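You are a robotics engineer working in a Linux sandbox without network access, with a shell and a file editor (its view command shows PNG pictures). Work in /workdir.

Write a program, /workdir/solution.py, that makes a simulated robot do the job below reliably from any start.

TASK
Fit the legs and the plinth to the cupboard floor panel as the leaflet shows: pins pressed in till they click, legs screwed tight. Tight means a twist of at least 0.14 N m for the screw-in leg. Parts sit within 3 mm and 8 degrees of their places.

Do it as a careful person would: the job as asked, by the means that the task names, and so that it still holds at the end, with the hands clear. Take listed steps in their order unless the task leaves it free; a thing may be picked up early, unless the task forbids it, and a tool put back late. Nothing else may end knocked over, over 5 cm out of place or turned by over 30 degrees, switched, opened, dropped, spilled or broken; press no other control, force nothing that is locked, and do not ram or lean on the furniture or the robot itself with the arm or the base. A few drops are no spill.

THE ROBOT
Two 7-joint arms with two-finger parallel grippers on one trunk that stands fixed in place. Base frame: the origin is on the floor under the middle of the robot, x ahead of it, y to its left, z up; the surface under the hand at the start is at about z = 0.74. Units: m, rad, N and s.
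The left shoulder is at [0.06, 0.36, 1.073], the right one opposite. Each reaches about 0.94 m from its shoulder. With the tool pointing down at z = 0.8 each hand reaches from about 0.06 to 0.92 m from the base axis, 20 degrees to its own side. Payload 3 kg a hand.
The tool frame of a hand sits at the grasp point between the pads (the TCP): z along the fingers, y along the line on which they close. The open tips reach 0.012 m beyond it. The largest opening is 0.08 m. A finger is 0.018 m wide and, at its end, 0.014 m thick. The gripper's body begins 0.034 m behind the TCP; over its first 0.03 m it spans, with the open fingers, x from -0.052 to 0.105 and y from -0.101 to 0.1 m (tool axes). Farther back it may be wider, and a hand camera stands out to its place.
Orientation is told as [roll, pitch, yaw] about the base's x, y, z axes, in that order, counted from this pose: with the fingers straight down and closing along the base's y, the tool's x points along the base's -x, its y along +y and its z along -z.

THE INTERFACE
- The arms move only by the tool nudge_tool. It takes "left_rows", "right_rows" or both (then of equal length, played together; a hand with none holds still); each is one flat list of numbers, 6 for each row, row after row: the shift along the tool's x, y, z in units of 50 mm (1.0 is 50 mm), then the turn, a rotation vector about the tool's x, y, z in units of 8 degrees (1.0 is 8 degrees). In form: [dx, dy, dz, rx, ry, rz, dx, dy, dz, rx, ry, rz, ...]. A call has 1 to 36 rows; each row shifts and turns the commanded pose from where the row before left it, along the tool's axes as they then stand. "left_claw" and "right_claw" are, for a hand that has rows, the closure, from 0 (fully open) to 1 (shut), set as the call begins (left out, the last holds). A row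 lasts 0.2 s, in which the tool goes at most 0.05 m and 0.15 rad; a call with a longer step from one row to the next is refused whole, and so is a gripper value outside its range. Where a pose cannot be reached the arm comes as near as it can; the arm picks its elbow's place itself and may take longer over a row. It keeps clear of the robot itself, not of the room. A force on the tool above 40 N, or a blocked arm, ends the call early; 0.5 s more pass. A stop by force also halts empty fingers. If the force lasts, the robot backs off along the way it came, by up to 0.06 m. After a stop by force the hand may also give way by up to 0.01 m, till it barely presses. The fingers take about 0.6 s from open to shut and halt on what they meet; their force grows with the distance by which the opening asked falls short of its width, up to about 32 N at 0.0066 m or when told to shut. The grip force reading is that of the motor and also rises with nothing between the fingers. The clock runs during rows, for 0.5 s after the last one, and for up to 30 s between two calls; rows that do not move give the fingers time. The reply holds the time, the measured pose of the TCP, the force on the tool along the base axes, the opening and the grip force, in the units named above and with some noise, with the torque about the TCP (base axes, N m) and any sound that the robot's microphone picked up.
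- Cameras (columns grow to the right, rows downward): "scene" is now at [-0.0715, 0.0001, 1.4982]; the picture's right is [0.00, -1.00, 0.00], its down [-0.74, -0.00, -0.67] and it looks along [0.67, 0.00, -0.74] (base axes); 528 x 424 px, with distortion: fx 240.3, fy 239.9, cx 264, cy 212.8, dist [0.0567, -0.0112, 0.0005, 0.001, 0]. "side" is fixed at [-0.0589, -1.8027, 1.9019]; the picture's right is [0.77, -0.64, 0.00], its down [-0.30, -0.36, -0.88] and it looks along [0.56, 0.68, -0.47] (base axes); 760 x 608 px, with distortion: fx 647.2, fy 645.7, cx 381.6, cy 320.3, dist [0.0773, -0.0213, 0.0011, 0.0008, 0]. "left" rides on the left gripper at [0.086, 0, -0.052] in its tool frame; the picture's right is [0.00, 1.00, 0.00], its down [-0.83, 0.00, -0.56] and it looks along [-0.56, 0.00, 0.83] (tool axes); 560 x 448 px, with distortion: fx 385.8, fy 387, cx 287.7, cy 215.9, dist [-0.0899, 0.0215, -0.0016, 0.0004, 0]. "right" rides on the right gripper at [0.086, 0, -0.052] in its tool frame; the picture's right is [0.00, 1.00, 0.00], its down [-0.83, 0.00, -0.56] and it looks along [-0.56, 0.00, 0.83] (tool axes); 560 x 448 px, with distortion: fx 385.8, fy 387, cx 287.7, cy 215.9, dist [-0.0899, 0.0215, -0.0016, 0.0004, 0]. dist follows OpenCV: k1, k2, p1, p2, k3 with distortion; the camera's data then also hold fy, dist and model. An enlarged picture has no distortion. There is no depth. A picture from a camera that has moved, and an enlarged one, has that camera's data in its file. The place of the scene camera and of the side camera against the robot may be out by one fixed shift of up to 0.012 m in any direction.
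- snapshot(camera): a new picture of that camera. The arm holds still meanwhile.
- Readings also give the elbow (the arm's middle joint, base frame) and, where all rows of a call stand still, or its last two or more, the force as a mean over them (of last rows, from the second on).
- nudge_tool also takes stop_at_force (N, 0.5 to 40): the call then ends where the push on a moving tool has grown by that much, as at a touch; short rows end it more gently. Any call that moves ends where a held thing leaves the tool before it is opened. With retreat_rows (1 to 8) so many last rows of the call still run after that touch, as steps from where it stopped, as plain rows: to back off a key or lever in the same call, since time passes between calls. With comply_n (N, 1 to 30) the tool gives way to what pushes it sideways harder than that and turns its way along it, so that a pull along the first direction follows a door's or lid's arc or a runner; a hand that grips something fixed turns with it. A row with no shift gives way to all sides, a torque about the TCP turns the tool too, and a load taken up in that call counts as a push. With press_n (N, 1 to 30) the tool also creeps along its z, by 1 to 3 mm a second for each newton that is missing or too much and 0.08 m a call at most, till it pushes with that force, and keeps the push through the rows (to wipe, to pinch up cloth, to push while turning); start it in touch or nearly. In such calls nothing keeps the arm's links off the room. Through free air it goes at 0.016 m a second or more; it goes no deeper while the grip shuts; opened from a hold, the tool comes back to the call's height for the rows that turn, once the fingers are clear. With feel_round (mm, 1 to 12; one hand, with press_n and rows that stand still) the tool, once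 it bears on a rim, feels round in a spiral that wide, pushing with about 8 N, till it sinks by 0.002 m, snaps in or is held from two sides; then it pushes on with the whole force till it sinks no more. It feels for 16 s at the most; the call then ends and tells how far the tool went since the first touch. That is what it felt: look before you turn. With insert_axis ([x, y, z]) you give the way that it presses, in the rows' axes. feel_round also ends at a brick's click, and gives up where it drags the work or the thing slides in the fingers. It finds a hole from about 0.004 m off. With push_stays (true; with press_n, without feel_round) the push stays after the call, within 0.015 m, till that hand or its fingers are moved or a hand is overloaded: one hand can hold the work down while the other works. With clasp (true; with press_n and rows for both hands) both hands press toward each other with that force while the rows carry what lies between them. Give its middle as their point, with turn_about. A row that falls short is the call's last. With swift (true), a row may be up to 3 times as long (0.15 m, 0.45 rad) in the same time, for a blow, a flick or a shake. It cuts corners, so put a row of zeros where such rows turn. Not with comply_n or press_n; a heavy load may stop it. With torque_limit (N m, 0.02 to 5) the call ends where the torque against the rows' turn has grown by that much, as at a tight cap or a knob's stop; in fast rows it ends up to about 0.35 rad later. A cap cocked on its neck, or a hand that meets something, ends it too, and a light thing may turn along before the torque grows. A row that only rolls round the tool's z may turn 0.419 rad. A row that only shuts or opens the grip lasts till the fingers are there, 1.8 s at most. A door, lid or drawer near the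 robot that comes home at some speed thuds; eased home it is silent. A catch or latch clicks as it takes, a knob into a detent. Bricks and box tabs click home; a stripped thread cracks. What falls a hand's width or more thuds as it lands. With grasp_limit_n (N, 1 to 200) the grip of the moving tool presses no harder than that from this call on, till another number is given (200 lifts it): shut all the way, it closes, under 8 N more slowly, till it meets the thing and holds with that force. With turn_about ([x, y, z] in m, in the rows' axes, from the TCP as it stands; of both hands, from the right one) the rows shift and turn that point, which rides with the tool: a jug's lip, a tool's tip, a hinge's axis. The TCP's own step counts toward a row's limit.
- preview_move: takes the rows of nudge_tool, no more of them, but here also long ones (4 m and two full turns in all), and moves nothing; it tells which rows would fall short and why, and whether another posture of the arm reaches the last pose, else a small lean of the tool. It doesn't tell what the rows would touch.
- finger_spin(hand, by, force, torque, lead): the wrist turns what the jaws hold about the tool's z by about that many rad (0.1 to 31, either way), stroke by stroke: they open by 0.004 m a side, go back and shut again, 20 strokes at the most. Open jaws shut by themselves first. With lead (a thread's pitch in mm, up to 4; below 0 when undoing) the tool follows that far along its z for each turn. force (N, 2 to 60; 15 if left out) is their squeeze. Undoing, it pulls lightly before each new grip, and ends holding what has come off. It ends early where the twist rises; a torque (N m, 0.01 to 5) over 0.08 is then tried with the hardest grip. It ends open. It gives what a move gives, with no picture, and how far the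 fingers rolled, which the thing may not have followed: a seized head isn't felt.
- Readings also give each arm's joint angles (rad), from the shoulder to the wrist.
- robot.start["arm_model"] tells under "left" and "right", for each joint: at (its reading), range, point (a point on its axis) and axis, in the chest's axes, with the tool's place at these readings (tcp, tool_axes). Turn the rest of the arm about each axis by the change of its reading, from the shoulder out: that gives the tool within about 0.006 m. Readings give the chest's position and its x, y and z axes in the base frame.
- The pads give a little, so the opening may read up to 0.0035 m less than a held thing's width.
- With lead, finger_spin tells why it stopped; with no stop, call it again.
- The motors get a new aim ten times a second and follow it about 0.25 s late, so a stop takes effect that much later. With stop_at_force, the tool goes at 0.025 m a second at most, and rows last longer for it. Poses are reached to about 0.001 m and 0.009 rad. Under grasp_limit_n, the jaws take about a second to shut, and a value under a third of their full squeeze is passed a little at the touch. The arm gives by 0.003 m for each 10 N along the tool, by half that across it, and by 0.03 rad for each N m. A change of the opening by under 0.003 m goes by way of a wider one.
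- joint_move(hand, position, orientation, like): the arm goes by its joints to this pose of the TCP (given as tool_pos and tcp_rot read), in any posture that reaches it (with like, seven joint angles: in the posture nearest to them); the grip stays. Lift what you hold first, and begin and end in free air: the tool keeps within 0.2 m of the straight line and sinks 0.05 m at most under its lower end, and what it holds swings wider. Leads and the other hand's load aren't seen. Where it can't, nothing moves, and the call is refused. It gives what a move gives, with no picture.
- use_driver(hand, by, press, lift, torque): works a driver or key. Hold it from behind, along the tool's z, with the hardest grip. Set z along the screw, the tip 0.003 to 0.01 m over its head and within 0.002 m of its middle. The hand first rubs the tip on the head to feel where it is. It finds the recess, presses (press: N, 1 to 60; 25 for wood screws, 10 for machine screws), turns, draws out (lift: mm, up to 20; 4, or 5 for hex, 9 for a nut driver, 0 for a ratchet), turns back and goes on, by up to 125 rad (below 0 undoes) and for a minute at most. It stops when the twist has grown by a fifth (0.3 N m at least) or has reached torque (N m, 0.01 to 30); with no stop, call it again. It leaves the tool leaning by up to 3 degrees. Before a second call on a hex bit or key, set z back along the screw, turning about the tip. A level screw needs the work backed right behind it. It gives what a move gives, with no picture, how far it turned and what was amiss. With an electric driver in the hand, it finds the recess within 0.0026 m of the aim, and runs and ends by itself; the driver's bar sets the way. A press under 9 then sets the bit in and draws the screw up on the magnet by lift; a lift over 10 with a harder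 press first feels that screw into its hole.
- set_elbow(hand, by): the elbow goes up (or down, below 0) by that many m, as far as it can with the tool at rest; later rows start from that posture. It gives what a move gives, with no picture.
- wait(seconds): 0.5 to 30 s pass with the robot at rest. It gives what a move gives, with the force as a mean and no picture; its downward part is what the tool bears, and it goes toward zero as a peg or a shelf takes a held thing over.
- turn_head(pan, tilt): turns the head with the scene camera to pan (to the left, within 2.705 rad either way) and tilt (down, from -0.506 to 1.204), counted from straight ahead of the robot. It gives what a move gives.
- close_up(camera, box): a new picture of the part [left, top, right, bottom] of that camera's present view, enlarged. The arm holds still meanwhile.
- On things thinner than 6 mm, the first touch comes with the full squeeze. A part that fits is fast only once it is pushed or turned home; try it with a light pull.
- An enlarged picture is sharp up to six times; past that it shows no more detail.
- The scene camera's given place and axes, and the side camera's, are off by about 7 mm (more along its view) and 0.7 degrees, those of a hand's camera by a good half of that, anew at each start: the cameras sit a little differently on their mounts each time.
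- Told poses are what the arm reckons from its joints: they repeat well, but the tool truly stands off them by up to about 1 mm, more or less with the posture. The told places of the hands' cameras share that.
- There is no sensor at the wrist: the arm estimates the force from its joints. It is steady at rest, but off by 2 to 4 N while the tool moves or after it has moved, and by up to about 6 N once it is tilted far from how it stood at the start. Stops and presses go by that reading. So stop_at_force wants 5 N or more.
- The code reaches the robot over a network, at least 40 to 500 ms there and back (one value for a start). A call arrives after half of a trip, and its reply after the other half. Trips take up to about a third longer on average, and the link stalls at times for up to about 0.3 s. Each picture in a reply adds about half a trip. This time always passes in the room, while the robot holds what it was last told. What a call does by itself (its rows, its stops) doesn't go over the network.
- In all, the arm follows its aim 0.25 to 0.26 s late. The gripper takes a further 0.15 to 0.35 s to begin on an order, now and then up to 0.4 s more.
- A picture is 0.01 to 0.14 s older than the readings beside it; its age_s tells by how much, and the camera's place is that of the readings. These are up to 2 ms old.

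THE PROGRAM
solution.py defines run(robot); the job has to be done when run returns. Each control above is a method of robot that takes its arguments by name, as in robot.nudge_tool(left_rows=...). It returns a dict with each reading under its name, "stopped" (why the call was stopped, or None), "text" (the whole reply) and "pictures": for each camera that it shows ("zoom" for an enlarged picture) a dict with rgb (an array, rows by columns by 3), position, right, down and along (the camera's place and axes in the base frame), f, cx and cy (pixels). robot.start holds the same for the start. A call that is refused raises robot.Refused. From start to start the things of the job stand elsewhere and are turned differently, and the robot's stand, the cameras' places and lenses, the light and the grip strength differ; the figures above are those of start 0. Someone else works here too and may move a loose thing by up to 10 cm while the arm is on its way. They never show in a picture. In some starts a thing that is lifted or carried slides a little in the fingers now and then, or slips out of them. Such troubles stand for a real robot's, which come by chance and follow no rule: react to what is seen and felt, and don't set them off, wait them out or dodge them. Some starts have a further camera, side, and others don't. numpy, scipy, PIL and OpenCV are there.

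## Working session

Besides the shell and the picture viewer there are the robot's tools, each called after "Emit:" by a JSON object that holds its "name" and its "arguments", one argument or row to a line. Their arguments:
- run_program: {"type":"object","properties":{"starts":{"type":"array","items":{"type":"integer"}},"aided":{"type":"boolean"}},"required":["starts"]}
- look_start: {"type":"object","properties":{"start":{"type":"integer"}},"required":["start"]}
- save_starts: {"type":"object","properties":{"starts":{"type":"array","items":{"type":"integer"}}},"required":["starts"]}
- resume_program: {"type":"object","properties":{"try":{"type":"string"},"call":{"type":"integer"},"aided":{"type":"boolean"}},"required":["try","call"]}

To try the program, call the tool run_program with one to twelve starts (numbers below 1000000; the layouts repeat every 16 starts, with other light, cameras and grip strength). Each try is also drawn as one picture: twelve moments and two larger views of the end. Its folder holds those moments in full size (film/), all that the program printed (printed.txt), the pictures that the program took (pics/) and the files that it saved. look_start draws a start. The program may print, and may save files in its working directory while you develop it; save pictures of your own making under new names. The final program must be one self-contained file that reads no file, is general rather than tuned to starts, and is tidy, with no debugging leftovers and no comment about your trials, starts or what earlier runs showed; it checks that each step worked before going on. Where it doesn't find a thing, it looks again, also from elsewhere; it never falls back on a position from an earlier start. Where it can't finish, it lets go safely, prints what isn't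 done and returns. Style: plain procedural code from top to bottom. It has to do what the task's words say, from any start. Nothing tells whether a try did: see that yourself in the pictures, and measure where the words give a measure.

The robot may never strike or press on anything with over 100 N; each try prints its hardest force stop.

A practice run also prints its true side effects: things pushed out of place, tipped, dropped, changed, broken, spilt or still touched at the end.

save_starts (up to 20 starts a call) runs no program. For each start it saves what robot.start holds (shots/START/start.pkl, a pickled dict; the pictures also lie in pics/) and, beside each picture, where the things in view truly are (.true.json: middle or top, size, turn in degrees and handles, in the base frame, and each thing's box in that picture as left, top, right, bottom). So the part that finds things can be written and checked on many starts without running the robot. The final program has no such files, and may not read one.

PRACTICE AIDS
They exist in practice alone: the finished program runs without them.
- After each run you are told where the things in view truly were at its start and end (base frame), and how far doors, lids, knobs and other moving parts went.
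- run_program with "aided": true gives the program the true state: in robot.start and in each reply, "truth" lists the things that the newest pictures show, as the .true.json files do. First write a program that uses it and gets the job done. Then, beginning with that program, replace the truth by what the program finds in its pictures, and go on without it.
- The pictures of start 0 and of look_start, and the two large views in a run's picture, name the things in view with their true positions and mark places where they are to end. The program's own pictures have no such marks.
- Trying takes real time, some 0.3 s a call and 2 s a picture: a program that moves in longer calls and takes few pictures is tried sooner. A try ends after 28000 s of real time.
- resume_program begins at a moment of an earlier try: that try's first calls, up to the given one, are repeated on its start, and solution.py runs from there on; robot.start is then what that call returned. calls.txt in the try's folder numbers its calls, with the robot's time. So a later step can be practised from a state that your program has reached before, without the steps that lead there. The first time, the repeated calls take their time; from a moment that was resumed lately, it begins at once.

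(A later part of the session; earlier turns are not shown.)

```bash
cd /workdir; cat src/g_find.py src/h_room.py src/i_move.py
```

```text
# ---------------------------------------------------------------- finding parts by their colour and outline

WINDOW = 96
COMPASS = np.array([[np.cos(a), np.sin(a)] for a in spread(0, 2 * np.pi, np.pi / 10)], np.float32)


def colour_mask(tones, white, colour):
    value = (tones / white).mean(axis=2)
    r, g, b = (tones / white / (value[..., None] + 0.04)).transpose(2, 0, 1)
    plain = (g - (r + b) / 2 < 0.08) & (r - b < 0.16 + 0.6 * np.maximum(0.5 - value, 0))
    mask = {"dark": plain & (value < 0.55), "grey": plain & (value < 0.8), "orange": r - g > 0.47,
            "wood": (r - g > 0.1) & (r - b > 0.25), "green": (g - (r + b) / 2 > 0.08) & (r - g < -0.05)}[colour]
    return cv2.medianBlur(mask.astype(np.uint8), 3)


def signed_gap(mask):
    """Each pixel's distance from the mask's border; below 0 inside."""
    gap = cv2.distanceTransform(1 - mask, cv2.DIST_L2, 3) - cv2.distanceTransform(mask, cv2.DIST_L2, 3)
    return np.clip(gap - 0.5 * np.sign(gap), -200, 200)


def ranges(scene, view, uv):
    """How deep in the view the rays through these pixels first meet one of the shapes."""
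    rays = np.c_[(uv.reshape(-1, 2) - view.centre) / view.f, np.ones(uv.size // 2)]
    depth = np.full(len(rays), 9.0)
    for shape, T in scene:
        eye = inverse(T) @ view.camera
        start, ways = eye[None, :3, 3], rays @ eye[:3, :3].T
        cuts = [ray_span(c, start, ways) for c in shape.cuts]
        for s in shape.solids:
            enter, leave = ray_span(s, start, ways)
            through = leave - enter - sum(np.maximum(np.minimum(leave, b) - np.maximum(enter, a), 0) for a, b in cuts)
            depth = np.where((through > 0.2 * MM) & (enter > 0), np.minimum(depth, enter), depth)
    return depth.reshape(uv.shape[:-1])


def centre_of(thing):
    return carry(thing.pose, thing.kind.middle)


def screens_near(things, place, reach):
    return [(t.kind, t.pose) for t in things if np.linalg.norm(centre_of(t) - place) < t.kind.radius + reach + 0.05]


def windows_on(place, span, colour, views, things, count=6):
    """Cut-outs round a place from the views that show it best, with the colour's border and what is in the way."""
    windows, screens = [], screens_near(things, place, span)
    for view in views:
        q = carry(inverse(view.camera), place)
        if q[2] < 0.02 or not in_frame(view, to_pixels(view, q), -0.5 * span * view.f / q[2]):
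            continue
        pitch = 2 * span * view.f / q[2] / WINDOW
        corner = to_pixels(view, q) - pitch * WINDOW / 2
        grid = corner + pitch * np.stack(np.meshgrid(np.arange(WINDOW), np.arange(WINDOW)), -1)
        coarse = grid[1::3, 1::3]
        blind = ~in_frame(view, coarse) | (ranges(screens + [(view.fingers, view.tool)], view, coarse) < 9)
        depth = np.where(ndimage.binary_dilation(blind), 0, ranges([(JIG, np.eye(4))], view, coarse))
        gap = cv2.GaussianBlur(signed_gap(colour_mask(sample(view.tones, grid), view.arm.white, colour)), (0, 0), 0.7)
        maps = np.dstack([gap, *np.gradient(gap)[::-1], np.kron(depth, np.ones((3, 3)))]).astype(np.float32)
        windows.append(Record(view=view, f=view.f / pitch, centre=(view.centre - corner) / pitch, maps=maps, grid=coarse,
                              worth=(depth[8:-8, 8:-8] > q[2]).mean() / np.sqrt(max(pitch, 1) / pitch)))
    return sorted((w for w in windows if w.worth > 0.03), key=lambda w: -w.worth)[:count]


def outline_terms(kind, poses, windows):
    """For many poses: how far the outermost points lie off the colour's border, which of them show, and the slopes."""
    gaps, shown, slopes = [], [], []
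    for w in windows:
        seen_as = (inverse(w.view.camera) @ poses).astype(np.float32)
        q = kind.corners @ seen_as[:, :3, :3].transpose(0, 2, 1) + seen_as[:, None, :3, 3]
        outermost = (COMPASS @ (q[..., :2] / q[..., 2:]).transpose(0, 2, 1)).argmax(axis=2)
        q = np.take_along_axis(q, outermost[..., None], axis=1)
        found = sample(w.maps, to_pixels(w, q))
        normal = unit(found[..., 1:3] + 0.2 * COMPASS)
        slope = w.f / q[..., 2:] * np.dstack([normal, -(normal * q[..., :2]).sum(axis=2) / q[..., 2]])
        own = slope @ seen_as[:, :3, :3]
        gaps.append(found[..., 0])
        shown.append(q[..., 2] < found[..., 3] + 3 * MM)
        slopes.append(np.dstack([own, np.cross(kind.corners[outermost] - kind.middle, own)]))
    return np.hstack(gaps), np.hstack(shown), np.hstack(slopes)


def outline_match(gaps, shown, width=1.5):
    """The share of the outline that lies on the colour's border; what is hidden counts a little against it."""
    met = (shown * np.exp(-0.5 * (gaps / width) ** 2)).sum(axis=1) - (shown & (gaps > 3 * width)).sum(axis=1)
    return met / (shown.sum(axis=1) + 0.3 * (~shown).sum(axis=1) + 3)


def fit_outlines(kind, poses, windows):
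    """Move many rough poses till their outlines lie on the colour's border; gives the best unlike ones."""
    damping = np.diag(1 / np.r_[[0.12 * kind.radius] * 3, [0.14] * 3] ** 2)
    for width in (10, 8, 7, 6, 5, 4, 4, 3, 3, 2.5, 2, 2, 2, 1.5, 1.5):
        gaps, shown, slopes = outline_terms(kind, poses, windows)
        keep = np.argsort(-outline_match(gaps, shown, width))[:max(int(len(poses) * (0.75 if width < 7 else 1)), 24)]
        poses, gaps, shown, slopes = poses[keep], gaps[keep], shown[keep], slopes[keep]
        weight = shown / (1 + (gaps / width) ** 2) ** np.where(gaps > 0, 0.7, 2) / width ** 2
        weighted = slopes.transpose(0, 2, 1) * weight[:, None]
        step = -np.linalg.solve(weighted @ slopes + damping, weighted @ gaps[..., None])[..., 0]
        middles = (poses[:, :3, :3] @ (kind.middle + step[:, :3])[..., None])[..., 0] + poses[:, :3, 3]
        poses[:, :3, :3] = poses[:, :3, :3] @ Rotation.from_rotvec(step[:, 3:]).as_matrix()
        poses[:, :3, 3] = middles - poses[:, :3, :3] @ kind.middle
    match = outline_match(*outline_terms(kind, poses, windows)[:2])
    best = []
    for i in np.argsort(-match):
        if match[i] > max(match.max() - 0.12, 0.25) and all(mismatch(kind, poses[i], T)[1] > 20 * DEG for T in best):
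            best.append(poses[i])
    return best[:3]


def mismatch(kind, A, B):
    """The distance and the angle between two poses of a part, leaving out a round part's turn about its axis."""
    return np.linalg.norm(A[:3, 3] - B[:3, 3]), angle_between(A[:3, 2], B[:3, 2]) if kind.round else pose_gap(A, B)[1]


def likeness(kind, T, windows):
    """By how much the part's colour fills its outline more than the rim round it, and how much of it is shown."""
    inside, around, whole = [], [], 0
    for w in windows:
        own, gap, depth = ranges([(kind.body, T)], w.view, w.grid), w.maps[1::3, 1::3, 0], w.maps[1::3, 1::3, 3]
        covered = own < 9
        rim = ndimage.binary_dilation(covered, iterations=2) & ~covered
        inside.append(gap[covered & (own < depth + 2 * MM)] < 1)
        around.append(gap[rim & (depth > 0)] < -1)
        whole += covered.sum()
    inside, around = np.concatenate(inside), np.concatenate(around)
    return inside.sum() / (len(inside) + 1) - 1.5 * around.sum() / (len(around) + 1), len(inside) / (whole + 1)


def sighting(kind, T, windows, things, sure=None):
    """A part as the windows show it near that pose: fitted to the edges, with a grade (1 at best)."""
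    screens = screens_near(things, carry(T, kind.middle), kind.radius) + [(JIG, np.eye(4))]
    T, edges = fit_pose(kind, T, [w.view for w in windows], (2.5, 1.5, 1, 0.7), screens, sure)
    outline = float(outline_match(*outline_terms(kind, T[None], windows)[:2])[0])
    alike, shown = likeness(kind, T, windows)
    return Record(kind=kind, pose=T, grade=0.3 * outline + 0.3 * edges + 0.4 * alike, goal=None, outline=outline, edges=edges, alike=alike, shown=shown)


def core_places(kinds, views, things, floor, area):
    """Places in the area where all views allow a ball of the kinds' colour as big as a core; the likeliest first."""
    cell, colour, ball = kinds[0].cell, kinds[0].colour, kinds[0].core[3] * MM
    ticks = [np.arange(a, b, cell, dtype=np.float32) for a, b in zip(area.lo, area.hi)]
    points = np.stack(np.meshgrid(*ticks, indexing="ij"), -1).reshape(-1, 3)
    above = points[:, 2] - floor.take(cells(points))
    alive = np.flatnonzero((above > kinds[0].rests[0] * MM) & (above < kinds[0].rests[1] * MM))
    doubt, votes = np.full(len(points), 9.0), np.full(len(points), 0.3)
    doubt[alive] = 0.25
    for view in views:
        gap = signed_gap(colour_mask(view.tones, view.arm.white, colour))
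        coarse = np.stack(np.meshgrid(*[np.arange(2, n + 4, 4) for n in gap.shape[::-1]]), -1)
        solid = np.minimum(ndimage.minimum_filter(ranges([(view.fingers, view.tool)], view, coarse), 5),
                           ranges([(JIG, np.eye(4))] + [(t.kind, t.pose) for t in things], view, coarse))
        q = carry(inverse(view.camera).astype(np.float32), points[alive])
        uv = to_pixels(view, q)
        inside = in_frame(view, uv)
        (u, v), depth = (uv[inside] + 0.5).astype(int).T, q[inside, 2]
        clear = depth < solid[v // 4, u // 4]
        shown = alive[inside][clear]
        doubt[shown] += np.clip((gap[v, u] * depth / view.f + ball) / (1.5 * cell), 0, 1)[clear]
        votes[shown] += 1
        alive = alive[doubt[alive] < 3]
    doubt = np.where(doubt < 3, doubt / votes, 1).reshape([len(t) for t in ticks])
    crowded = ndimage.uniform_filter((doubt < 0.3) * 1.0, int(3 * kinds[0].radius / cell))
    rank = (ndimage.uniform_filter(doubt, 3) + 3 * crowded).ravel()
    chosen = np.flatnonzero(doubt < 0.3)
    return points[chosen[np.argsort(rank[chosen])]].astype(float)


def find_parts(world, kinds, views, area=WORK_AREA):
    """Parts of these kinds (all of one colour) that the views show in the area and that are not known yet."""
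    things = world.things
    wanted = {k.name: k.count - sum(t.kind is k for t in things) for k in kinds}
    floor = np.minimum(heights_with(world, things), np.where(world.ground > 12 * MM, -1, 35 * MM))
    places, found, pick = core_places(kinds, views, things, floor, area), [], np.random.default_rng(0)
    span, support = max(1.6 * kinds[0].radius, 40 * MM), widened(floor, 12 * MM)
    for _ in range(2 * sum(wanted.values()) + 6):
        if not len(places) or all(sum(t.kind is k and t.grade > 0.65 for t in found) >= wanted[k.name] for k in kinds):
            break
        spent = np.linalg.norm(places - places[0], axis=1) < 0.6 * kinds[0].radius
        windows = windows_on(places[spent].mean(axis=0), span, kinds[0].colour, views, things + found)
        seen = []
        for kind in kinds if windows else []:
            poses = np.array([pose(pick.choice(places[spent]) - R @ kind.core[:3] * MM, R) for R in kind.turns])
            seen += [sighting(kind, T, windows, things + found) for T in fit_outlines(kind, poses, windows)]
        best = max((t for t in seen if sunk(support, t.pose[None], t.kind.corners)[0] > -8 * MM),
                   key=lambda t: t.grade, default=None)
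        if best and best.grade > 0.3:
            found.append(best)
            spent |= shape_gap(best.kind, carry(inverse(best.pose), places)) < 12 * MM
        places = places[~spent]
    found.sort(key=lambda t: -t.grade)
    return found


# ---------------------------------------------------------------- height maps of the bench

CELL = 1.5 * MM
MAP_CORNER = np.array([-330, -570]) * MM
MAP_POINTS = MAP_CORNER + CELL * np.stack(np.meshgrid(np.arange(580), np.arange(760), indexing="ij"), -1)


def cells(points):
    i = np.clip((points[..., :2] - MAP_CORNER) / CELL + 0.5, 0, np.array(MAP_POINTS.shape[:2]) - 1).astype(np.int32)
    return i[..., 0] * MAP_POINTS.shape[1] + i[..., 1]


def widened(heights, by):
    side = 2 * int(round(by / CELL)) + 1
    return cv2.dilate(heights, cv2.getStructuringElement(cv2.MORPH_ELLIPSE if side > 3 else cv2.MORPH_RECT, (side,) * 2))


def fixed_heights(far_edge):
    """The table, the jig and, past the work area, the clutter and the stands that lean back from it."""
    x, y = MAP_POINTS[..., 0], MAP_POINTS[..., 1]
    beyond = np.maximum(x - far_edge, np.minimum(y - 0.41, x - 0.04))
    heights = TABLE + np.clip(np.maximum(beyond, -0.5 - y) / np.tan(25 * DEG), 0, 0.27)
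    heights = np.maximum(heights, np.where(y < WORK_AREA.lo[1], 12 * MM, TABLE))
    for s in JIG.solids:
        heights = np.where((x > s.lo[0]) & (x < s.hi[0]) & (y > s.lo[1]) & (y < s.hi[1]), np.maximum(heights, s.hi[2]), heights)
    return heights.astype(np.float32)


def table_edge(views):
    """For each column of the map, where the bare table ends at the foot of the leaflet."""
    plane = np.dstack([MAP_POINTS, np.full(MAP_POINTS.shape[:2], TABLE)])
    green = sum(in_frame(v, uv) * sample(colour_mask(v.tones, v.arm.white, "green"), uv)
                for v, uv in ((v, project(v, plane)) for v in views))
    bare = ndimage.binary_opening(green > 0, iterations=3)
    return np.maximum(ndimage.median_filter((bare * MAP_POINTS[..., 0]).max(axis=0), 61), 0.255)


def heights_with(world, things):
    """The height map with these things on it."""
    heights = world.ground.copy()
    for t in things:
        points = carry(t.pose, t.kind.skin)
        np.maximum.at(heights.reshape(-1), cells(points), points[:, 2])
    return widened(heights, CELL)


def sunk(heights, poses, cloud):
    """For each pose of a point cloud: how deep it reaches into the map (below 0: it is clear by that much)."""
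    points = (cloud @ poses[:, :3, :3].transpose(0, 2, 1) + poses[:, None, :3, 3]).astype(np.float32)
    return (heights.take(cells(points)) - points[..., 2]).max(axis=1)


# ---------------------------------------------------------------- moving about and looking (bench frame)

class Setback(Exception):
    """A step didn't work out; the things concerned have to be looked at again."""


def tool_of(arm):
    return inverse(arm.bench) @ arm.tool


def aim_of(arm):
    return inverse(arm.bench) @ arm.aim


def move(arm, stops, step=0.045, opening=None, **options):
    claw = None if opening is None else 1 - opening / 0.08
    return follow(arm, reach_path(arm, [arm.bench @ T for T in stops], step), claw, **options)


def stay(arm, rows=1, opening=None, **options):
    return follow(arm, [arm.aim] * rows, None if opening is None else 1 - opening / 0.08, **options)


def ease_of(arm, tools):
    return solve_joints(arm, arm.bench @ tools)[1]


def travel(world, arm, target, opening=None):
    """Take the hand, with what it holds, up, across and down to a pose; no higher than the things in between ask."""
    for other in world.arms:
        if other is not arm and not other.resting and not other.held:
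            rest(world, other)
    arm.resting = False
    heights = widened(heights_with(world, [t for t in world.things if t is not arm.held]), 12 * MM)
    cloud = hand_cloud(max(arm.opening, opening or 0))
    if arm.held:
        cloud = np.vstack([cloud, carry(arm.grip, arm.held.kind.skin[::5])])
    for _ in range(3):
        here = aim_of(arm)
        for level in min(here[2, 3], target[2, 3]) + np.arange(0, 0.3, 0.025):
            stops = [shifted(T, UP * max(level - T[2, 3], 0)) for T in (here, target)]
            across = reach_path(Record(**{**vars(arm), "aim": arm.bench @ stops[0]}), [arm.bench @ stops[1]], 0.02)
            if sunk(heights, inverse(arm.bench) @ np.array([arm.bench @ stops[0]] + across), cloud).max() < -12 * MM:
                break
        reply = move(arm, stops + [target], opening=opening)
        if reply["stopped"]:
            raise Setback("the %s hand was stopped on its way: %s" % (arm.hand, reply["stopped"]))
        arm.aim = arm.tool
        distance, angle = pose_gap(tool_of(arm), target)
        if distance < 4 * MM and angle < 0.04:
            return
    raise Setback("the %s hand doesn't reach its aim" % arm.hand)


def rest(world, arm):
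    """Put the hand away, high at its own side."""
    side = 0.42 if arm.hand == "left" else -0.42
    target = inverse(arm.bench) @ pose([0.35, side, 1.05]) @ DOWNWARD
    here = aim_of(arm)
    move(arm, [shifted(here, UP * max(0.2 - here[2, 3], 0)), target])
    arm.aim, arm.resting = arm.tool, True


def picture(arm, place=None, size=None):
    """A picture from the hand's camera without distortion: the whole view, or a part of that size round a place."""
    rows, columns = arm.picture["rgb"].shape[:2]
    box = np.array([0, 0, columns, rows], float)
    if place is not None:
        q = carry(inverse(tool_of(arm) @ arm.lens @ arm.mount), place)
        half = box[2:] / 2 * np.clip(arm.picture["f"] * size / max(q[2], 0.03) / rows, 1 / 6, 1)
        middle = arm.picture["f"] * q[:2] / max(q[2], 0.03) + [arm.picture["cx"], arm.picture["cy"]]
        middle = np.clip(middle, half, box[2:] - half)
        box = np.r_[middle - half, middle + half]
    return make_view(arm, arm.robot.close_up(camera=arm.hand, box=[float(b) for b in box])["pictures"]["zoom"])


def look(world, arms, place, distance, yaw, lean):
    """A whole view of a place, from as near to that side (yaw) and that lean from the vertical as an arm can."""
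    ways = [(abs(dy) + 2 * abs(dl), turn(2, yaw + dy) @ turn(1, 34 * DEG - lean - dl) @ DOWNWARD)
            for dy in np.arange(-12, 12) * 15 * DEG for dl in np.arange(-1, 4) * 9 * DEG]
    heights, choices = widened(heights_with(world, world.things), 20 * MM), []
    for arm in arms:
        tools = np.array([shifted(T, place - (T @ arm.lens)[:3, 3] - distance * (T @ arm.lens)[:3, 2]) for _, T in ways])
        good = (ease_of(arm, tools) > 0.12) & (sunk(heights, tools, hand_cloud(0.08)) < -20 * MM)
        choices += [(ways[i][0] + 0.5 * arm.resting, arm, tools[i]) for i in np.flatnonzero(good)]
    if not choices:
        return []
    _, arm, tool = min(choices, key=lambda c: c[0])
    travel(world, arm, tool, opening=0.08)
    return [picture(arm)]
```

```bash
cd /workdir/dev; cat common.py t_det.py t_mask.py survey2.py t_cal2.py lay.py; python lay.py
```

```text
import sys,pickle,glob,json,time,os
import numpy as np, cv2
np.set_printoptions(precision=4,suppress=True,linewidth=200)
sys.path.insert(0,'/workdir/dev')
from mont import mont
def load(names=None):
    g={}
    fs=sorted(glob.glob('/workdir/src/*.py')) if names is None else [f'/workdir/src/{n}.py' for n in names]
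    src=''.join(open(f).read() for f in fs)
    open('/tmp/sol_all.py','w').write(src)
    exec(compile(src,'/tmp/sol_all.py','exec'),g)
    return g
SURVEYS=list(range(14))
def survey(g,s,cal=True):
    """arms and views of a recorded survey"""
    d=pickle.load(open(glob.glob(f'/workdir/runs/00[89]_start{s}/survey.pkl')[0],'rb'))
    st=pickle.load(open(f'/workdir/shots/{s}/start.pkl','rb'))
    arms={h:g['make_arm'](g['Record'](start=st),h) for h in ('left','right')}
    if cal:
        c=pickle.load(open('/workdir/dev/cals.pkl','rb'))[s]
        for h in arms:
            for k,v in c[h].items(): setattr(arms[h],k,v)
    views=[]
    for e in d['log']:
        v=g['make_view'](arms[e['hand']],e['pic']);v.tag=e['tag'];v.truth=e['truth'];views.append(v)
    return arms,views
def overlay(g,v,items,k=1,gain=1.3):
    im=(255*(v.rgb[...,::-1]/255.)**(1/gain)).astype(np.uint8)
    im=cv2.resize(im,None,fx=k,fy=k,interpolation=cv2.INTER_CUBIC)
    for n,(shape,T) in enumerate(items):
        p,w=g['visible_edges'](shape,(g['inverse'](T)@v.camera)[:3,3])
        uv=(g['project'](v,g['carry'](T,p))+0.5)*k-0.5
        for u in uv:
            if 0<=u[0]<im.shape[1]-1 and 0<=u[1]<im.shape[0]-1: im[int(round(u[1])),int(round(u[0]))]=[(0,0,255),(0,255,255),(255,0,255),(255,255,0)][n%4]
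    return im
def dims(g,build,p,cases,steps=(2,1,0.5,0.25),free=None,spacing=4):
    """coordinate search on the gradient across the edges; cases: (view,T)"""
    def score(p):
        sh=g['make_shape'](*build(*p),edge_spacing=spacing,skin_spacing=50);tot=0;n=0
        for v,T in cases:
            pts,w=g['visible_edges'](sh,(g['inverse'](T)@v.camera)[:3,3])
            if not len(pts): continue
            uv=g['project'](v,g['carry'](T,pts));al=g['unit'](g['project'](v,g['carry'](T,pts+1e-4*w))-uv);nr=np.c_[-al[:,1],al[:,0]]
            ok=g['in_frame'](v,uv)
            if ok.sum()==0: continue
            d=np.linalg.norm(g['sample'](v.tones,(uv+nr*0.8)[None])-g['sample'](v.tones,(uv-nr*0.8)[None]),axis=-1)[0]
            tot+=np.sqrt(d[ok]).sum();n+=ok.sum()
        return tot/max(n,1)
    p=np.array(p,float);best=score(p)
    for st in steps:
        for rep in range(3):
            ch=False
            for i in (free if free is not None else range(len(p))):
                for sg in (1,-1):
                    while True:
                        q=p.copy();q[i]+=sg*st;sc=score(q)
                        if sc>best: best,p,ch=sc,q,True
                        else: break
            if not ch: break
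    return p,best
def survey2(g,s,cal=True):
    d=pickle.load(open(glob.glob(f'/workdir/runs/01[12]_start{s}/survey.pkl')[0],'rb'))
    arms={h:g['make_arm'](g['Record'](start=d['start']),h) for h in ('left','right')}
    if cal:
        c=pickle.load(open('/workdir/dev/cals2.pkl','rb'))[s]
        for h in arms:
            for k,v in c[h].items(): setattr(arms[h],k,v)
    views=[]
    for e in d['log']:
        v=g['make_view'](arms[e['hand']],e['pic']);v.tag=e['tag'];views.append(v)
    return arms,views
def layout_truth(s):
    s%=16;th={}
    L=[]
    for f in glob.glob(f'/workdir/shots/{s}/pics/*.true.json'):
        d=json.load(open(f));L+=d if isinstance(d,list) else d.get('things',d)
    for f in glob.glob(f'/workdir/runs/00[89]_start{s}/survey.pkl'):
        for e in pickle.load(open(f,'rb'))['log']: L+=e['truth'] or []
    out=[]
    for t in L:
        if all(np.linalg.norm(np.array(t['centre'])-o['centre'])>0.01 for o in out): out.append(t)
    return out
from common import *
g=load();globals().update(g)
TR=pickle.load(open('truths.pkl','rb'))
verbose='-v' in sys.argv
for s in [int(a) for a in sys.argv[1:] if a!='-v']:
    arms,views=survey2(g,s);T=TR[s%16];t00=time.time()
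    edge=table_edge(views);world=Record(things=[],ground=fixed_heights(edge));out=[]
    for kinds in ([PLINTH],[LEG,SOCKET],[CLIP],[PIN]):
        t0=time.time();F=find_parts(world,kinds,views);dt=time.time()-t0
        for kind in kinds:
            f=[t for t in F if t.kind is kind];world.things+=f[:kind.count]
            line=[];ok=[]
            for n,t in enumerate(f):
                c=carry(arms['left'].bench@t.pose,kind.middle);tl=angle_between(t.pose[:3,2],UP)/DEG
                d,x=min([(np.linalg.norm(c-x['centre']),i) for i,x in enumerate(T) if kind.name in x['name']]);x=T[x]
                dy=0 if kind.round else abs(wrapped(heading(t.pose)-(x['yaw']+90)*DEG))/DEG
                good=d<0.005 and abs(tl-x['tilt'])<8 and (dy<10 or x['tilt']>10)
                if verbose or good!=(n<kind.count): line.append('%s(%d,%d,%d t%d/%d y%d o%.2f e%.2f a%.2f s%.2f d%d)'%('' if good else '!',*(t.pose[:3,3]*1000),tl,x['tilt'],heading(t.pose)/DEG,t.outline,t.edges,t.alike,t.shown,d*1000))
                ok.append(t.grade)
            out.append('%s %.0fs %d/%d min%.2f next%.2f '%(kind.name,dt,min(len(f),kind.count),kind.count,min(ok[:kind.count]+[9]),max(ok[kind.count:]+[0]))+' '.join(line))
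    print(s,(' | ' if not verbose else '\n   ').join(out),flush=True)
    pickle.dump(([(t.kind.name,t.pose,t.grade) for t in world.things],edge),open(f'/workdir/dev/w/things{s}.pkl','wb'))
    mont([overlay(g,v,[(t.kind,t.pose) for t in world.things]) for v in views if 'side' in v.tag],f'/workdir/v/det{s}.png',cols=4,rot=False,scale=0.85)
from common import *
g=load();globals().update(g)
ims=[]
for s in map(int,sys.argv[3:]):
    arms,views=survey2(g,s)
    for v in views:
        if not (v.arm.hand[0]+v.tag).startswith(tuple(sys.argv[1].split(','))): continue
        ims+=[v.rgb[...,::-1].copy(),np.dstack([colour_mask(v.tones,v.arm.white,sys.argv[2])*255]*3)]
mont(ims,'/workdir/v/sv.png',cols=6,rot=False,gain=1.5,scale=0.6)
import pickle,time
def run(robot):
    t0=time.time();log=[]
    world=Record(robot=robot,arms=[make_arm(robot,h) for h in HANDS],things=[],ground=fixed_heights(0.255))
    for a in world.arms: a.bench=pose([0.62,0.03,0.758]);a.resting=False
    def lk(a,p,d,yaw,lean,tag):
        v=look(world,[a],np.array([p[0],p[1],0.0]),d,yaw*DEG,lean*DEG)[0]
        log.append(dict(tag=tag,hand=a.hand,pic=dict(rgb=v.rgb,f=v.f,cx=v.centre[0],cy=v.centre[1],position=v.told[:3,3],right=v.told[:3,0],down=v.told[:3,1],along=v.told[:3,2]),tool=a.tool,truth=None))
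        return v
    for a,sg in zip(world.arms,(1,-1)):
        v=lk(a,(0,sg*0.04),0.42,-sg*100,0,'over')
        if sg>0:
            T,q=locate_panel(v,0.0);B=a.bench@T
            for b in world.arms: b.bench=B
        for y in (-160,-90,0,90) if sg>0 else (90,0,-90,-160): lk(a,(-sg*0.04,0),0.31,y,34,'cal%d'%y)
        if sg>0: lk(a,(-0.13,0),0.33,0,0,'near')
        else: lk(a,(0.21,0),0.33,-160,0,'far')
        for y in (-150,-30,90): lk(a,(0.15,sg*0.26),0.33,y,22,'farside%d'%y)
        for y in (90,-30,-150): lk(a,(-0.1,sg*0.26),0.33,y,22,'nearside%d'%y)
    pickle.dump(dict(log=log,start={k:v for k,v in robot.start.items()}),open('survey.pkl','wb'));print('took',round(time.time()-t0),round(q,2))
from common import *
g=load();globals().update(g)
out={};ims=[]
for s in range(16,32):
    arms,views=survey2(g,s,False);out[s]={}
    for h,a in arms.items():
        t0=time.time()
        vs=[v for v in views if v.arm is a]
        T,q=locate_panel(vs[0],0.758)
        if q<0.72: ims+=[vs[0].rgb[...,::-1].copy(),np.dstack([white_mask(vs[0])*255]*3).astype(np.uint8)]
        a.bench=T
        for v in vs: place_view(v)
        q2=calibrate(a,vs)
        res=[]
        for v in vs: place_view(v)
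        for v in vs[:6]:
            F,q3=fit_pose(PANEL,np.eye(4),[v],reaches=(1.5,1.5));res.append(np.linalg.norm(F[:2,3])*1000)
        print(s,h[0],'%.2f %.2f'%(q,q2),np.round(pose_step(inverse(T)@a.bench)[[0,1,5]]*1000),np.round(pose_step(a.bench)*1000,1),np.round(max(res),1))
        out[s][h]=dict(bench=a.bench,mount=a.mount,white=a.white)
pickle.dump(out,open('/workdir/dev/cals2.pkl','wb'))
pickle.dump({s:layout_truth(s) for s in range(16)},open('/workdir/dev/truths.pkl','wb'))
mont(ims,'/workdir/v/a.png',cols=4,rot=False,scale=0.6)
from common import *
for s in range(16):
    things={}
    for f in glob.glob(f'/workdir/shots/{s}/pics/*.true.json'):
        d=json.load(open(f))
        d=d if isinstance(d,list) else d.get('things',d)
        for t in d:
            things[(t['name'],tuple(t['centre']))]=t
    print('START',s,len(things))
    by={}
    for (n,c),t in sorted(things.items()):
        by.setdefault(n,[]).append('(%.0f,%.0f,%.0f y%s t%s)'%(c[0]*1000,c[1]*1000,c[2]*1000,t.get('yaw'),t.get('tilt')))
    for n,v in by.items(): print('  ',n[:22],' '.join(v))
START 0 16
   grey ring clip (718,361,747 y-75.0 t0) (778,248,747 y-137.0 t0)
   leg socket (448,205,768 y-38.0 t2) (475,336,767 y-86.0 t0) (583,334,767 y-93.0 t0) (657,234,764 y33.0 t6)
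   oil bottle (620,-403,753 y-86.0 t0)
   orange locking pin (465,-330,754 y150.0 t0) (713,-109,747 y-94.0 t91) (773,-150,754 y134.0 t0) (835,63,754 y147.0 t0)
   screw-in leg (435,79,784 y5.0 t0) (439,-46,784 y-172.0 t0) (460,-275,789 y-90.0 t0) (608,-288,784 y81.0 t0)
   short oak plinth (747,30,789 y-90.0 t0)
START 1 16
   grey ring clip (730,188,747 y-142.0 t0) (855,299,747 y-93.0 t0)
   leg socket (479,112,765 y-73.0 t27) (525,286,767 y-86.0 t0) (594,148,769 y-103.0 t3) (832,209,762 y39.0 t0)
   orange locking pin (695,-345,754 y-178.0 t0) (707,-123,759 y-41.0 t23) (837,-243,754 y-87.0 t0)
   peg carton (590,-450,753 y-95.0 t0)
   repair wax (510,-450,751 y-82.0 t0)
   screw-in leg (459,-189,784 y-141.0 t0) (600,-325,789 y-90.0 t0) (681,-187,784 y47.0 t0) (812,-341,784 y79.0 t0)
   short oak plinth (797,-20,789 y-90.0 t0)
START 2 16
   grey ring clip (766,270,747 y-73.0 t0) (767,367,747 y165.0 t0)
   leg socket (437,131,767 y-76.0 t27) (475,336,767 y-86.0 t0) (582,249,767 y-84.0 t0) (583,334,767 y-93.0 t0)
   oil bottle (620,-403,753 y-86.0 t0)
   orange locking pin (396,-377,754 y61.0 t0) (702,31,754 y-176.0 t0) (770,-276,754 y70.0 t0)
   peg carton (540,-400,753 y-95.0 t0)
   screw-in leg (442,-53,784 y83.0 t0) (460,-275,789 y-90.0 t0) (460,-188,789 y-90.0 t0) (634,-299,784 y167.0 t0)
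   short oak plinth (747,30,789 y-90.0 t0)
START 3 16
   grey ring clip (761,229,747 y131.0 t0) (864,205,747 y180.0 t0)
   leg socket (525,197,767 y-95.0 t0) (525,286,767 y-86.0 t0) (632,199,767 y-84.0 t0) (633,284,767 y-93.0 t0)
   orange locking pin (470,-101,754 y24.0 t0) (516,-320,759 y-9.0 t0) (733,-196,754 y71.0 t0)
   peg carton (590,-450,753 y-95.0 t0)
   repair wax (510,-450,751 y-82.0 t0)
   screw-in leg (469,-38,784 y-107.0 t0) (480,65,784 y50.0 t0) (487,-159,784 y-171.0 t0) (746,-341,784 y99.0 t0)
   short oak plinth (797,-20,789 y-90.0 t0)
START 4 16
   grey ring clip (791,160,747 y57.0 t0) (803,280,747 y104.0 t0)
   leg socket (404,201,763 y-162.0 t27) (430,-48,764 y-142.0 t12) (531,108,769 y-47.0 t2) (664,158,764 y65.0 t6)
   orange locking pin (402,-265,754 y-9.0 t0) (439,-435,754 y107.0 t0) (695,-244,747 y175.0 t91)
   peg carton (540,-500,753 y-95.0 t0)
   repair wax (460,-500,751 y-82.0 t0)
   screw-in leg (432,-181,784 y-56.0 t0) (460,-375,789 y-90.0 t0) (550,-288,789 y-90.0 t0) (605,-370,784 y-51.0 t0)
   short oak plinth (747,-70,789 y-90.0 t0)
START 5 16
   grey ring clip (736,256,747 y17.0 t0) (811,360,747 y-80.0 t0)
   leg socket (454,366,761 y-8.0 t27) (480,144,762 y49.0 t18) (481,40,765 y-47.0 t27) (525,247,767 y-95.0 t0)
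   orange locking pin (654,-162,754 y-146.0 t0) (746,-272,754 y-120.0 t0) (771,-75,754 y132.0 t0) (835,-175,747 y-81.0 t91)
   peg carton (590,-400,753 y-95.0 t0)
   screw-in leg (477,-79,784 y-97.0 t0) (510,-275,789 y-90.0 t0) (570,-123,781 y-151.0 t40) (656,-286,784 y52.0 t0)
   short oak plinth (860,51,789 y100.0 t0)
START 6 16
   grey ring clip (698,452,747 y-76.0 t0) (784,363,747 y-158.0 t0)
   leg socket (430,258,761 y156.0 t27) (474,436,767 y-86.0 t0) (580,492,762 y-10.0 t16) (638,301,769 y36.0 t2)
   oil bottle (621,-303,753 y-86.0 t0)
   orange locking pin (611,-82,754 y-133.0 t0) (744,-52,754 y24.0 t0) (816,46,754 y48.0 t0)
   screw-in leg (417,51,784 y157.0 t0) (545,-16,776 y29.0 t76) (609,-210,784 y83.0 t0) (736,-205,784 y14.0 t0)
   short oak plinth (747,130,789 y-90.0 t0)
   touch-up pen (695,-303,748 y-97.0 t0)
START 7 16
   grey ring clip (696,219,747 y-55.0 t0) (803,228,747 y-68.0 t0)
   leg socket (424,89,761 y88.0 t16) (578,360,761 y10.0 t15) (582,199,767 y-84.0 t0) (646,79,769 y129.0 t0)
   orange locking pin (478,-381,754 y37.0 t0) (589,-378,754 y-8.0 t0) (644,-372,754 y165.0 t0) (815,-72,754 y157.0 t0)
   peg carton (540,-450,753 y-95.0 t0)
   screw-in leg (395,-133,784 y153.0 t0) (460,-325,789 y-90.0 t0) (460,-238,789 y-90.0 t0) (550,-238,789 y-90.0 t0)
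   short oak plinth (747,-20,789 y-90.0 t0)
START 8 16
   grey ring clip (638,235,747 y21.0 t0) (749,219,747 y176.0 t0)
   leg socket (376,-42,762 y-10.0 t0) (387,97,768 y64.0 t3) (533,234,767 y-93.0 t0) (622,117,761 y-77.0 t27)
   oil bottle (570,-503,753 y-86.0 t0)
   orange locking pin (376,-154,754 y-81.0 t0) (580,-230,754 y170.0 t0) (696,-438,754 y-65.0 t0) (726,-291,754 y-32.0 t0)
   screw-in leg (410,-375,789 y-90.0 t0) (410,-288,789 y-90.0 t0) (500,-375,789 y-90.0 t0) (500,-288,789 y-90.0 t0)
   short oak plinth (697,-70,789 y-90.0 t0)
START 9 16
   grey ring clip (761,359,747 y61.0 t0) (862,262,747 y16.0 t0)
   leg socket (525,347,767 y-95.0 t0) (525,436,767 y-86.0 t0) (633,434,767 y-93.0 t0) (755,445,762 y81.0 t0)
   orange locking pin (445,-136,754 y33.0 t0) (463,81,754 y-118.0 t0) (680,-55,754 y-7.0 t0) (808,-86,754 y73.0 t0)
   repair wax (510,-300,751 y-82.0 t0)
   screw-in leg (491,-17,784 y-3.0 t0) (510,-88,789 y-90.0 t0) (551,-20,776 y48.0 t75) (755,-205,784 y106.0 t0)
   short oak plinth (797,130,789 y-90.0 t0)
START 10 16
   grey ring clip (767,270,747 y104.0 t0) (798,195,747 y93.0 t0)
   leg socket (467,-41,762 y-13.0 t0) (469,146,767 y-8.0 t27) (578,139,769 y100.0 t3) (633,284,767 y-93.0 t0)
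   orange locking pin (619,-384,754 y-121.0 t0) (825,-237,754 y-159.0 t0) (896,-89,754 y97.0 t0)
   peg carton (590,-450,753 y-95.0 t0)
   repair wax (510,-450,751 y-82.0 t0)
   screw-in leg (511,-189,784 y-134.0 t0) (600,-238,789 y-90.0 t0) (674,-335,784 y-175.0 t0) (697,-189,784 y97.0 t0)
   short oak plinth (797,-20,789 y-90.0 t0)
START 11 16
   grey ring clip (700,320,747 y126.0 t0) (796,439,747 y-169.0 t0)
   leg socket (475,436,767 y-86.0 t0) (583,349,767 y-84.0 t0) (583,434,767 y-93.0 t0) (712,195,767 y169.0 t10)
   orange locking pin (418,-8,754 y-162.0 t0) (418,59,754 y-143.0 t0) (719,13,754 y86.0 t0) (744,-119,754 y75.0 t0)
   repair wax (460,-300,751 y-82.0 t0)
   screw-in leg (460,-175,789 y-90.0 t0) (460,-88,789 y-90.0 t0) (550,-175,789 y-90.0 t0) (675,-194,784 y-135.0 t0)
   short oak plinth (777,230,789 y89.0 t0)
START 12 16
   grey ring clip (789,257,747 y87.0 t0) (929,232,747 y-118.0 t0)
   leg socket (575,247,767 y-95.0 t0) (575,336,767 y-86.0 t0) (683,334,767 y-93.0 t0) (803,331,762 y98.0 t0)
   orange locking pin (487,-123,754 y114.0 t0) (542,34,754 y24.0 t0) (593,-144,747 y-12.0 t91) (851,-231,754 y-41.0 t0)
   repair wax (560,-400,751 y-82.0 t0)
   screw-in leg (560,-275,789 y-90.0 t0) (560,-188,789 y-90.0 t0) (650,-275,789 y-90.0 t0) (650,-188,789 y-90.0 t0)
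   short oak plinth (847,30,789 y-90.0 t0)
START 13 16
   grey ring clip (831,171,747 y7.0 t0) (846,31,747 y-164.0 t0)
   leg socket (400,254,761 y179.0 t27) (446,92,765 y-48.0 t27) (648,27,769 y147.0 t0) (699,204,762 y-48.0 t0)
   oil bottle (621,-503,753 y-86.0 t0)
   orange locking pin (660,-232,754 y-68.0 t0) (711,-76,747 y-80.0 t91)
   peg carton (540,-500,753 y-95.0 t0)
   repair wax (460,-500,751 y-82.0 t0)
   screw-in leg (424,-165,784 y-30.0 t0) (460,-375,789 y-90.0 t0) (537,-242,784 y45.0 t0) (692,-394,784 y157.0 t0)
   short oak plinth (747,-70,789 y-90.0 t0)
START 14 16
   grey ring clip (686,333,747 y-101.0 t0) (784,258,747 y42.0 t0)
   leg socket (430,48,762 y93.0 t17) (475,336,767 y-86.0 t0) (650,230,765 y68.0 t27) (802,350,762 y-89.0 t0)
   oil bottle (620,-403,753 y-86.0 t0)
   orange locking pin (441,-60,754 y117.0 t0) (521,-134,754 y176.0 t0) (775,-215,754 y156.0 t0)
   peg carton (540,-400,753 y-95.0 t0)
   screw-in leg (453,-141,784 y-111.0 t0) (460,-275,789 y-90.0 t0) (550,-188,789 y-90.0 t0) (682,-310,784 y2.0 t0)
   short oak plinth (747,30,789 y-90.0 t0)
START 15 16
   grey ring clip (683,197,747 y45.0 t0) (776,267,747 y-179.0 t0)
   leg socket (464,160,768 y-51.0 t2) (475,286,767 y-86.0 t0) (582,199,767 y-84.0 t0) (668,307,762 y-20.0 t0)
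   orange locking pin (419,-175,754 y-61.0 t0) (510,-179,754 y83.0 t0) (711,-112,747 y101.0 t91) (740,-301,754 y-53.0 t0)
   repair wax (460,-450,751 y-82.0 t0)
   screw-in leg (438,-52,784 y33.0 t0) (471,-377,784 y2.0 t0) (550,-325,789 y-90.0 t0) (613,-192,784 y63.0 t0)
   short oak plinth (747,-20,789 y-90.0 t0)
```

```bash
cd /workdir/dev; cat y_base.py y1.py x3.py; ls ../runs ../v | head -150
```

```text
import pickle,time
LOG=[];OUT=open('out.txt','w')
np.set_printoptions(precision=3,suppress=True,linewidth=200)
def say(*a): print(*a,file=OUT,flush=True)
SOCKET=make_shape([rod(27.8,0,4.3),rod(19,4.3,32),rod(19,32,33,top_radius=18),rod(7,-12,0),block(20,46.6,-10.8,10.8,0,4.3),block(17,25.6,-4.5,4.5,1,15.4)],[rod(13.5,8,33),rod(4.5,0,4.3,37)])
CLIP=make_shape([rod(23.7,0,13.2),block(-46,-21,-8.9,8.9,0,13.2)],[rod(19.65,0,13.2),rod(4.25,0,13.2,-38),block(15,30,-5.1,5.1,0,13.2)])
PIN=make_shape([rod(6.95,0,11.6),rod(3.8,-16,0)],edge_spacing=1)
LEG=make_shape([rod(27.1,56,66.5),rod(15.9,2,56),rod(17.3,0,2),rod(10.5,-21.5,0)],[rod(19.5,66,66.5)])
def arms_for(robot,s):
    st=pickle.load(open(f'/workdir/shots/{s}/start.pkl','rb'));c=pickle.load(open('/workdir/dev/cals.pkl','rb'))[s]
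    A=[make_arm(Record(start=st),h) for h in HANDS];r=robot.wait(seconds=0.5)
    for a in A:
        a.robot=robot;a.bench,a.mount=c[a.hand]['bench'],c[a.hand]['mount'];take_readings(a,r);a.aim=a.tool
    return A
def at(arm): return inverse(arm.bench)@arm.tool
def aimed(arm): return inverse(arm.bench)@arm.aim
def zoom(arm,t,size,tag=''):
    q=carry(inverse(at(arm)@arm.lens@arm.mount),t);P=arm.picture
    uv=cv2.projectPoints(q[None],np.zeros(3),np.zeros(3),np.array([[P['f'],0,P['cx']],[0,P['fy'],P['cy']],[0,0,1]]),P['dist'])[0].ravel()
    w=min(P['f']*size/q[2]/2,279)
    u=np.clip(uv[0],w,560-w);v=np.clip(uv[1],w*.8,448-w*.8)
    r=arm.robot.close_up(camera=arm.hand,box=[float(u-w),float(v-w*.8),float(u+w),float(v+w*.8)])
    p=r['pictures']['zoom'];LOG.append((tag,arm.hand,p,arm.opening,r.get('truth')));pickle.dump(LOG,open('log.pkl','wb'))
    v=make_view(arm,p);v.truth=r.get('truth');return v
def brief(arm,r,tag=''):
    h=arm.hand
    odd=[l[:260] for l in r['text'].split('\n') if not l.startswith(('left_','right_','chest','head','time','left j','right j','truth'))]
    say(tag,h[0],np.round(at(arm)[:3,3]*1000,1),'F',r[h+'_wrist_force'],'o',r[h+'_opening'],r[h+'_finger_force'],'t',r['time'],odd or '')
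    return r
def go(arm,T,step=0.045,quiet=False,**kw):
    r=follow(arm,reach_path(arm,[arm.bench@T],step),**kw)
    return r if quiet and not r['stopped'] else brief(arm,r,'go err %s'%np.round((at(arm)[:3,3]-T[:3,3])*1000,1))
def stay(arm,n=3,**kw): return brief(arm,follow(arm,[arm.aim]*n,**kw),'stay')
def down(p,yaw=0,pitch=0): return pose(p)@turn(2,yaw)@turn(1,pitch)@DOWNWARD
def park(a): follow(a,reach_path(a,[pose([0.35,0.42 if a.hand=='left' else -0.42,1.05])@DOWNWARD]))
def tr(v,name,c):
    c=carry(v.arm.bench,c)
    say('   truth',[(t['centre'],t['yaw'],t['tilt']) for t in v.truth or [] if name in t['name'] and np.hypot(t['centre'][0]-c[0],t['centre'][1]-c[1])<0.03])
def pick(arm,shape,T,z,yaw,op,size=0.1):
    go(arm,down(T[:3,3]+[0,0,0.13],yaw),claw=0,quiet=True)
    v=zoom(arm,T[:3,3],size,'pre');T,q=fit_pose(shape,T,[v],sure=[.01,.01,.002,.05,.05,.3])
    g=down(carry(T,[0,0,z]),yaw)
    go(arm,shifted(g,[0,0,0.04]),claw=1-op/0.08,quiet=True)
    v2=zoom(arm,T[:3,3],size,'pre2');T2,q2=fit_pose(shape,T,[v,v2],sure=[.01,.01,.002,.05,.05,.3]);say('pre',pose_step(T)*1000,round(q,2),pose_step(inverse(T)@T2)*1000,round(q2,2));T=T2
    g=down(carry(T,[0,0,z]),yaw)
    go(arm,g,step=0.01)
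    G0=inverse(at(arm))@T
    stay(arm,1,claw=1);G=inverse(at(arm))@T
    go(arm,shifted(g,[0,0,0.11]),step=0.02,quiet=True)
    G2=inhand(arm,shape,G,size)
    return G,G2
def inhand(arm,shape,G,size,screens=()):
    v=zoom(arm,carry(at(arm)@G,shape.middle),size,'held');T,q=fit_pose(shape,v.tool@G,[v],screens=screens,sure=[.002]*3+[.03]*3)
    G2=inverse(v.tool)@T;say('held: was',np.round(G[:3,3]*1000,1),'now',np.round(G2[:3,3]*1000,1),'turn',np.round(pose_step(inverse(G)@G2)[3:]*1000),round(q,2));return G2
def unload(arm):
    for i in range(3):
        f=arm.force[2]
        if f<4: break
        go(arm,shifted(aimed(arm),[0,0,(f-2)/1850]))
def sock(L,c,yaw,hole,flip,gy):
    a=(yaw+90)*DEG
    T=inverse(L.bench)@pose(np.array([c[0],c[1],c[2]-0.0225+0.012+0.001])-0.0095*np.array([np.cos(a),np.sin(a),0]))@turn(2,a)
    G0,G=pick(L,SOCKET,T,0.026,gy,0.055)
    goal=pose(hole)@turn(2,flip)
    go(L,shifted(goal,[0,0,0.1])@inverse(G),quiet=True)
    go(L,shifted(goal,[0,0,0.016])@inverse(G),step=0.02)
    go(L,shifted(goal,[0,0,-0.004])@inverse(G),step=0.004,stop_at_force=8)
    say('socket over goal',(inverse(goal)@at(L)@G)[:3,3]*1000)
    go(L,shifted(goal,[0,0,-0.008])@inverse(G),step=0.004)
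    say('socket over goal',(inverse(goal)@at(L)@G)[:3,3]*1000)
    unload(L)
    stay(L,1,claw=0.3)
    go(L,shifted(aimed(L),[0,0,0.07]),claw=0.3)
    v=zoom(L,goal[:3,3],0.12,'placed');T,q=fit_pose(SOCKET,goal,[v]);say('placed',pose_step(inverse(goal)@T)*1000,q);tr(v,'socket',goal[:3,3])
    go(L,shifted(aimed(L),[0,0,0.07]),quiet=True)
    return T
def pinit(R,c,hole,gy,ty,miss=(0,0)):
    G0,G=pick(R,PIN,inverse(R.bench)@pose([c[0],c[1],0.756]),0.011,gy,0.035,0.06)
    G=G0.copy();G[1,3]=0
    goal=pose(np.array(hole)+[miss[0]*MM,miss[1]*MM,0])
    def tool(dz):
        t=down([0,0,0],ty)
        return shifted(t,goal[:3,3]+[0,0,dz]-(t@G)[:3,3])
    over=lambda:say('pin over goal',(inverse(pose(hole))@at(R)@G)[:3,3]*1000)
    go(R,tool(0.13),quiet=True);go(R,tool(0.021),step=0.02)
    zoom(R,goal[:3,3]+[0,0,0.01],0.07,'over hole')
    go(R,tool(-0.002),step=0.004,stop_at_force=6);over()
    zoom(R,goal[:3,3]+[0,0,0.01],0.07,'touch')
    stay(R,3,press_n=15,feel_round=4);over()
    stay(R,3,press_n=28);over()
    v=zoom(R,goal[:3,3],0.07,'pressed');tr(v,'pin',goal[:3,3])
    unload(R)
    stay(R,1,claw=0.6)
    go(R,shifted(aimed(R),[0,0,0.05]));R.aim=R.tool
    v=zoom(R,goal[:3,3],0.08,'placed');tr(v,'pin',goal[:3,3])
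    go(R,shifted(aimed(R),[0,0,0.1]),quiet=True)
def run(robot):
    L,R=arms_for(robot,3)
    park(R)
    sock(L,[0.632,0.199,0.767],-84,[0.0614,0.1047,0],np.pi,-1.4)
    sock(L,[0.525,0.197,0.767],-95,[-0.0614,0.1047,0],0,-1.57)
    park(L)
    pinit(R,[0.733,-0.196],[0.0245,0.1047,0.0043],0,0)
    go(R,down([-0.126,-0.3,0.16],0),quiet=True)
    park(R)
    # hands close together, as for a hand-over: a pin lies along y, head toward +y, at M
    M=np.array([-0.1,0,0.22])
    for lean in (40,25,10):
        gv=pose(M+[0,-0.011,0])@turn(0,lean*DEG)@down([0,0,0],-np.pi/2)@pose([0,0,-0.006])
        tk=pose(M+[0,0.012,0])@turn(0,-90*DEG)@down([0,0,0],-np.pi/2)
        for pre in (30,):
            W=pose(M)@turn(0,pre*DEG)@pose(-M)
            say('ease',solve_joints(R,(R.bench@W@gv)[None]),solve_joints(L,(L.bench@W@tk)[None]))
            go(R,W@gv,claw=0.9);go(L,W@tk@pose([0,0,-0.06]),claw=0.6);go(L,W@tk,step=0.01)
            zoom(L,M,0.2,'handover');zoom(R,M,0.2,'handover')
            go(L,W@tk@pose([0,0,-0.06]))
    park(L);park(R)
    for yaw in (-150,170):
      for y in (-0.105,):
        t=np.array([0.17,y,0.02]);T=down([0,0,0],yaw*DEG,0.0);c=T@R.lens
        T=shifted(T,t-0.2*c[:3,2]-c[:3,3]);T[2,3]=max(T[2,3],0.13)
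        say(solve_joints(R,(R.bench@T)[None]))
        go(R,shifted(T,[0,0,0.05]),claw=0);go(R,T);zoom(R,t,0.1,'lug')
    park(R)
def resumed(robot,s=15):
    st=pickle.load(open(f'/workdir/shots/{s}/start.pkl','rb'))
    L,R=arms15(Record(start=st))
    r=robot.wait(seconds=0.5)
    for a in (L,R): a.robot=robot;take_readings(a,r);a.aim=a.tool
    return L,R
def odd(r): print('    TEXT',[l for l in r['text'].split('\n') if not l.startswith(('left_','right_','chest','head','time','left j','right j'))])
def tr1(v,name,c):
    print('   truth',[(t['centre'],t['yaw'],t['tilt']) for t in v.truth if name in t['name'] and np.hypot(t['centre'][0]-c[0],t['centre'][1]-c[1])<0.03])
def run(robot):
    L,R=resumed(robot)
    goal=L.bench@pose([-0.0614,0.1047,0])
    # turn the socket square
    go(L,down(goal[:3,3]+[0,0,0.1],-1.57),claw=0.3)
    v=zoom(L,goal[:3,3],0.12);T,q=fit_pose(SOCKET,goal@turn(2,-0.1),[v]);e=pose_step(inverse(goal)@T);print(e*1000,q);tr1(v,'socket',goal[:3,3])
    g=down(T[:3,3]+[0,0,0.026],-1.57);go(L,g,step=0.02);stay(L,1,claw=1)
    odd(go(L,pose(g[:3,3])@turn(2,-e[5])@pose(-g[:3,3])@g));stay(L,1,claw=0.3);go(L,shifted(g,[0,0,0.08]))
    v=zoom(L,goal[:3,3],0.12);T,q=fit_pose(SOCKET,goal,[v]);e=pose_step(inverse(goal)@T);print(e*1000,q);tr1(v,'socket',goal[:3,3])
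    go(L,down([0.35,0.42,1.05],0))
    G=pick(R,PIN,pose([0.74,-0.301,0.756]),0.012,0,0.035,0.06)
    goal=R.bench@pose([-0.0245,0.1047,0.0043])
    G[:3,:3]=inverse(down([0,0,0],0))[:3,:3]
    def tool(dz):
        t=down([0,0,0],0.0)
        return shifted(t,goal[:3,3]+[0,0,dz]-(t@G)[:3,3])
    go(R,tool(0.11));go(R,tool(0.02),step=0.02)
    for i in range(3): stay(R,2)
    for dz in np.arange(0.017,-0.008,-0.002):
        r=go(R,tool(dz));odd(r);r=stay(R,2);print('   dz',dz,(inverse(goal)@R.tool@G)[:3,3]*1000)
        if R.force[2]>30: break
    v=zoom(R,goal[:3,3],0.08,'placed');tr1(v,'pin',goal[:3,3])
    go(R,shifted(R.tool,[0,0,0.002]));stay(R,2)
    go(R,shifted(R.aim,[0,0,0.002]));stay(R,2)
    stay(R,1,claw=0.6)
    go(R,shifted(R.aim,[0,0,0.02]));stay(R,1,claw=1)
    v=zoom(R,goal[:3,3],0.08,'placed');tr1(v,'pin',goal[:3,3])
    t=down(goal[:3,3]+[0,0,0.032],0);go(R,t)
    odd(go(R,shifted(t,[0,0,-0.012]),step=0.004,stop_at_force=6))
    for f in (15,22,30):
        odd(stay(R,8,press_n=f))
        v=zoom(R,goal[:3,3],0.08,'placed');tr1(v,'pin',goal[:3,3])
    stay(R,2);stay(R,2)
    go(R,shifted(R.aim,[0,0,0.02]));stay(R,2);go(R,shifted(R.aim,[0,0,0.02]))
../runs:
002_start15
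003_start15
004_start15
005_start15
006_start15
007_start15
008_start0
008_start5
009_start1
009_start10
009_start11
009_start12
009_start13
009_start2
009_start3
009_start4
009_start6
009_start7
009_start8
009_start9
010_start3
011_start16
011_start17
011_start18
011_start19
011_start20
011_start21
011_start22
011_start23
012_start24
012_start25
012_start26
012_start27
012_start28
012_start29
012_start30
012_start31

../v:
a.png
b.png
c.png
det1.png
det16.png
det17.png
det18.png
det19.png
det20.png
det21.png
det22.png
det23.png
det24.png
det25.png
det26.png
det27.png
det28.png
det29.png
det30.png
det31.png
det5.png
scenes.png
sv.png
```

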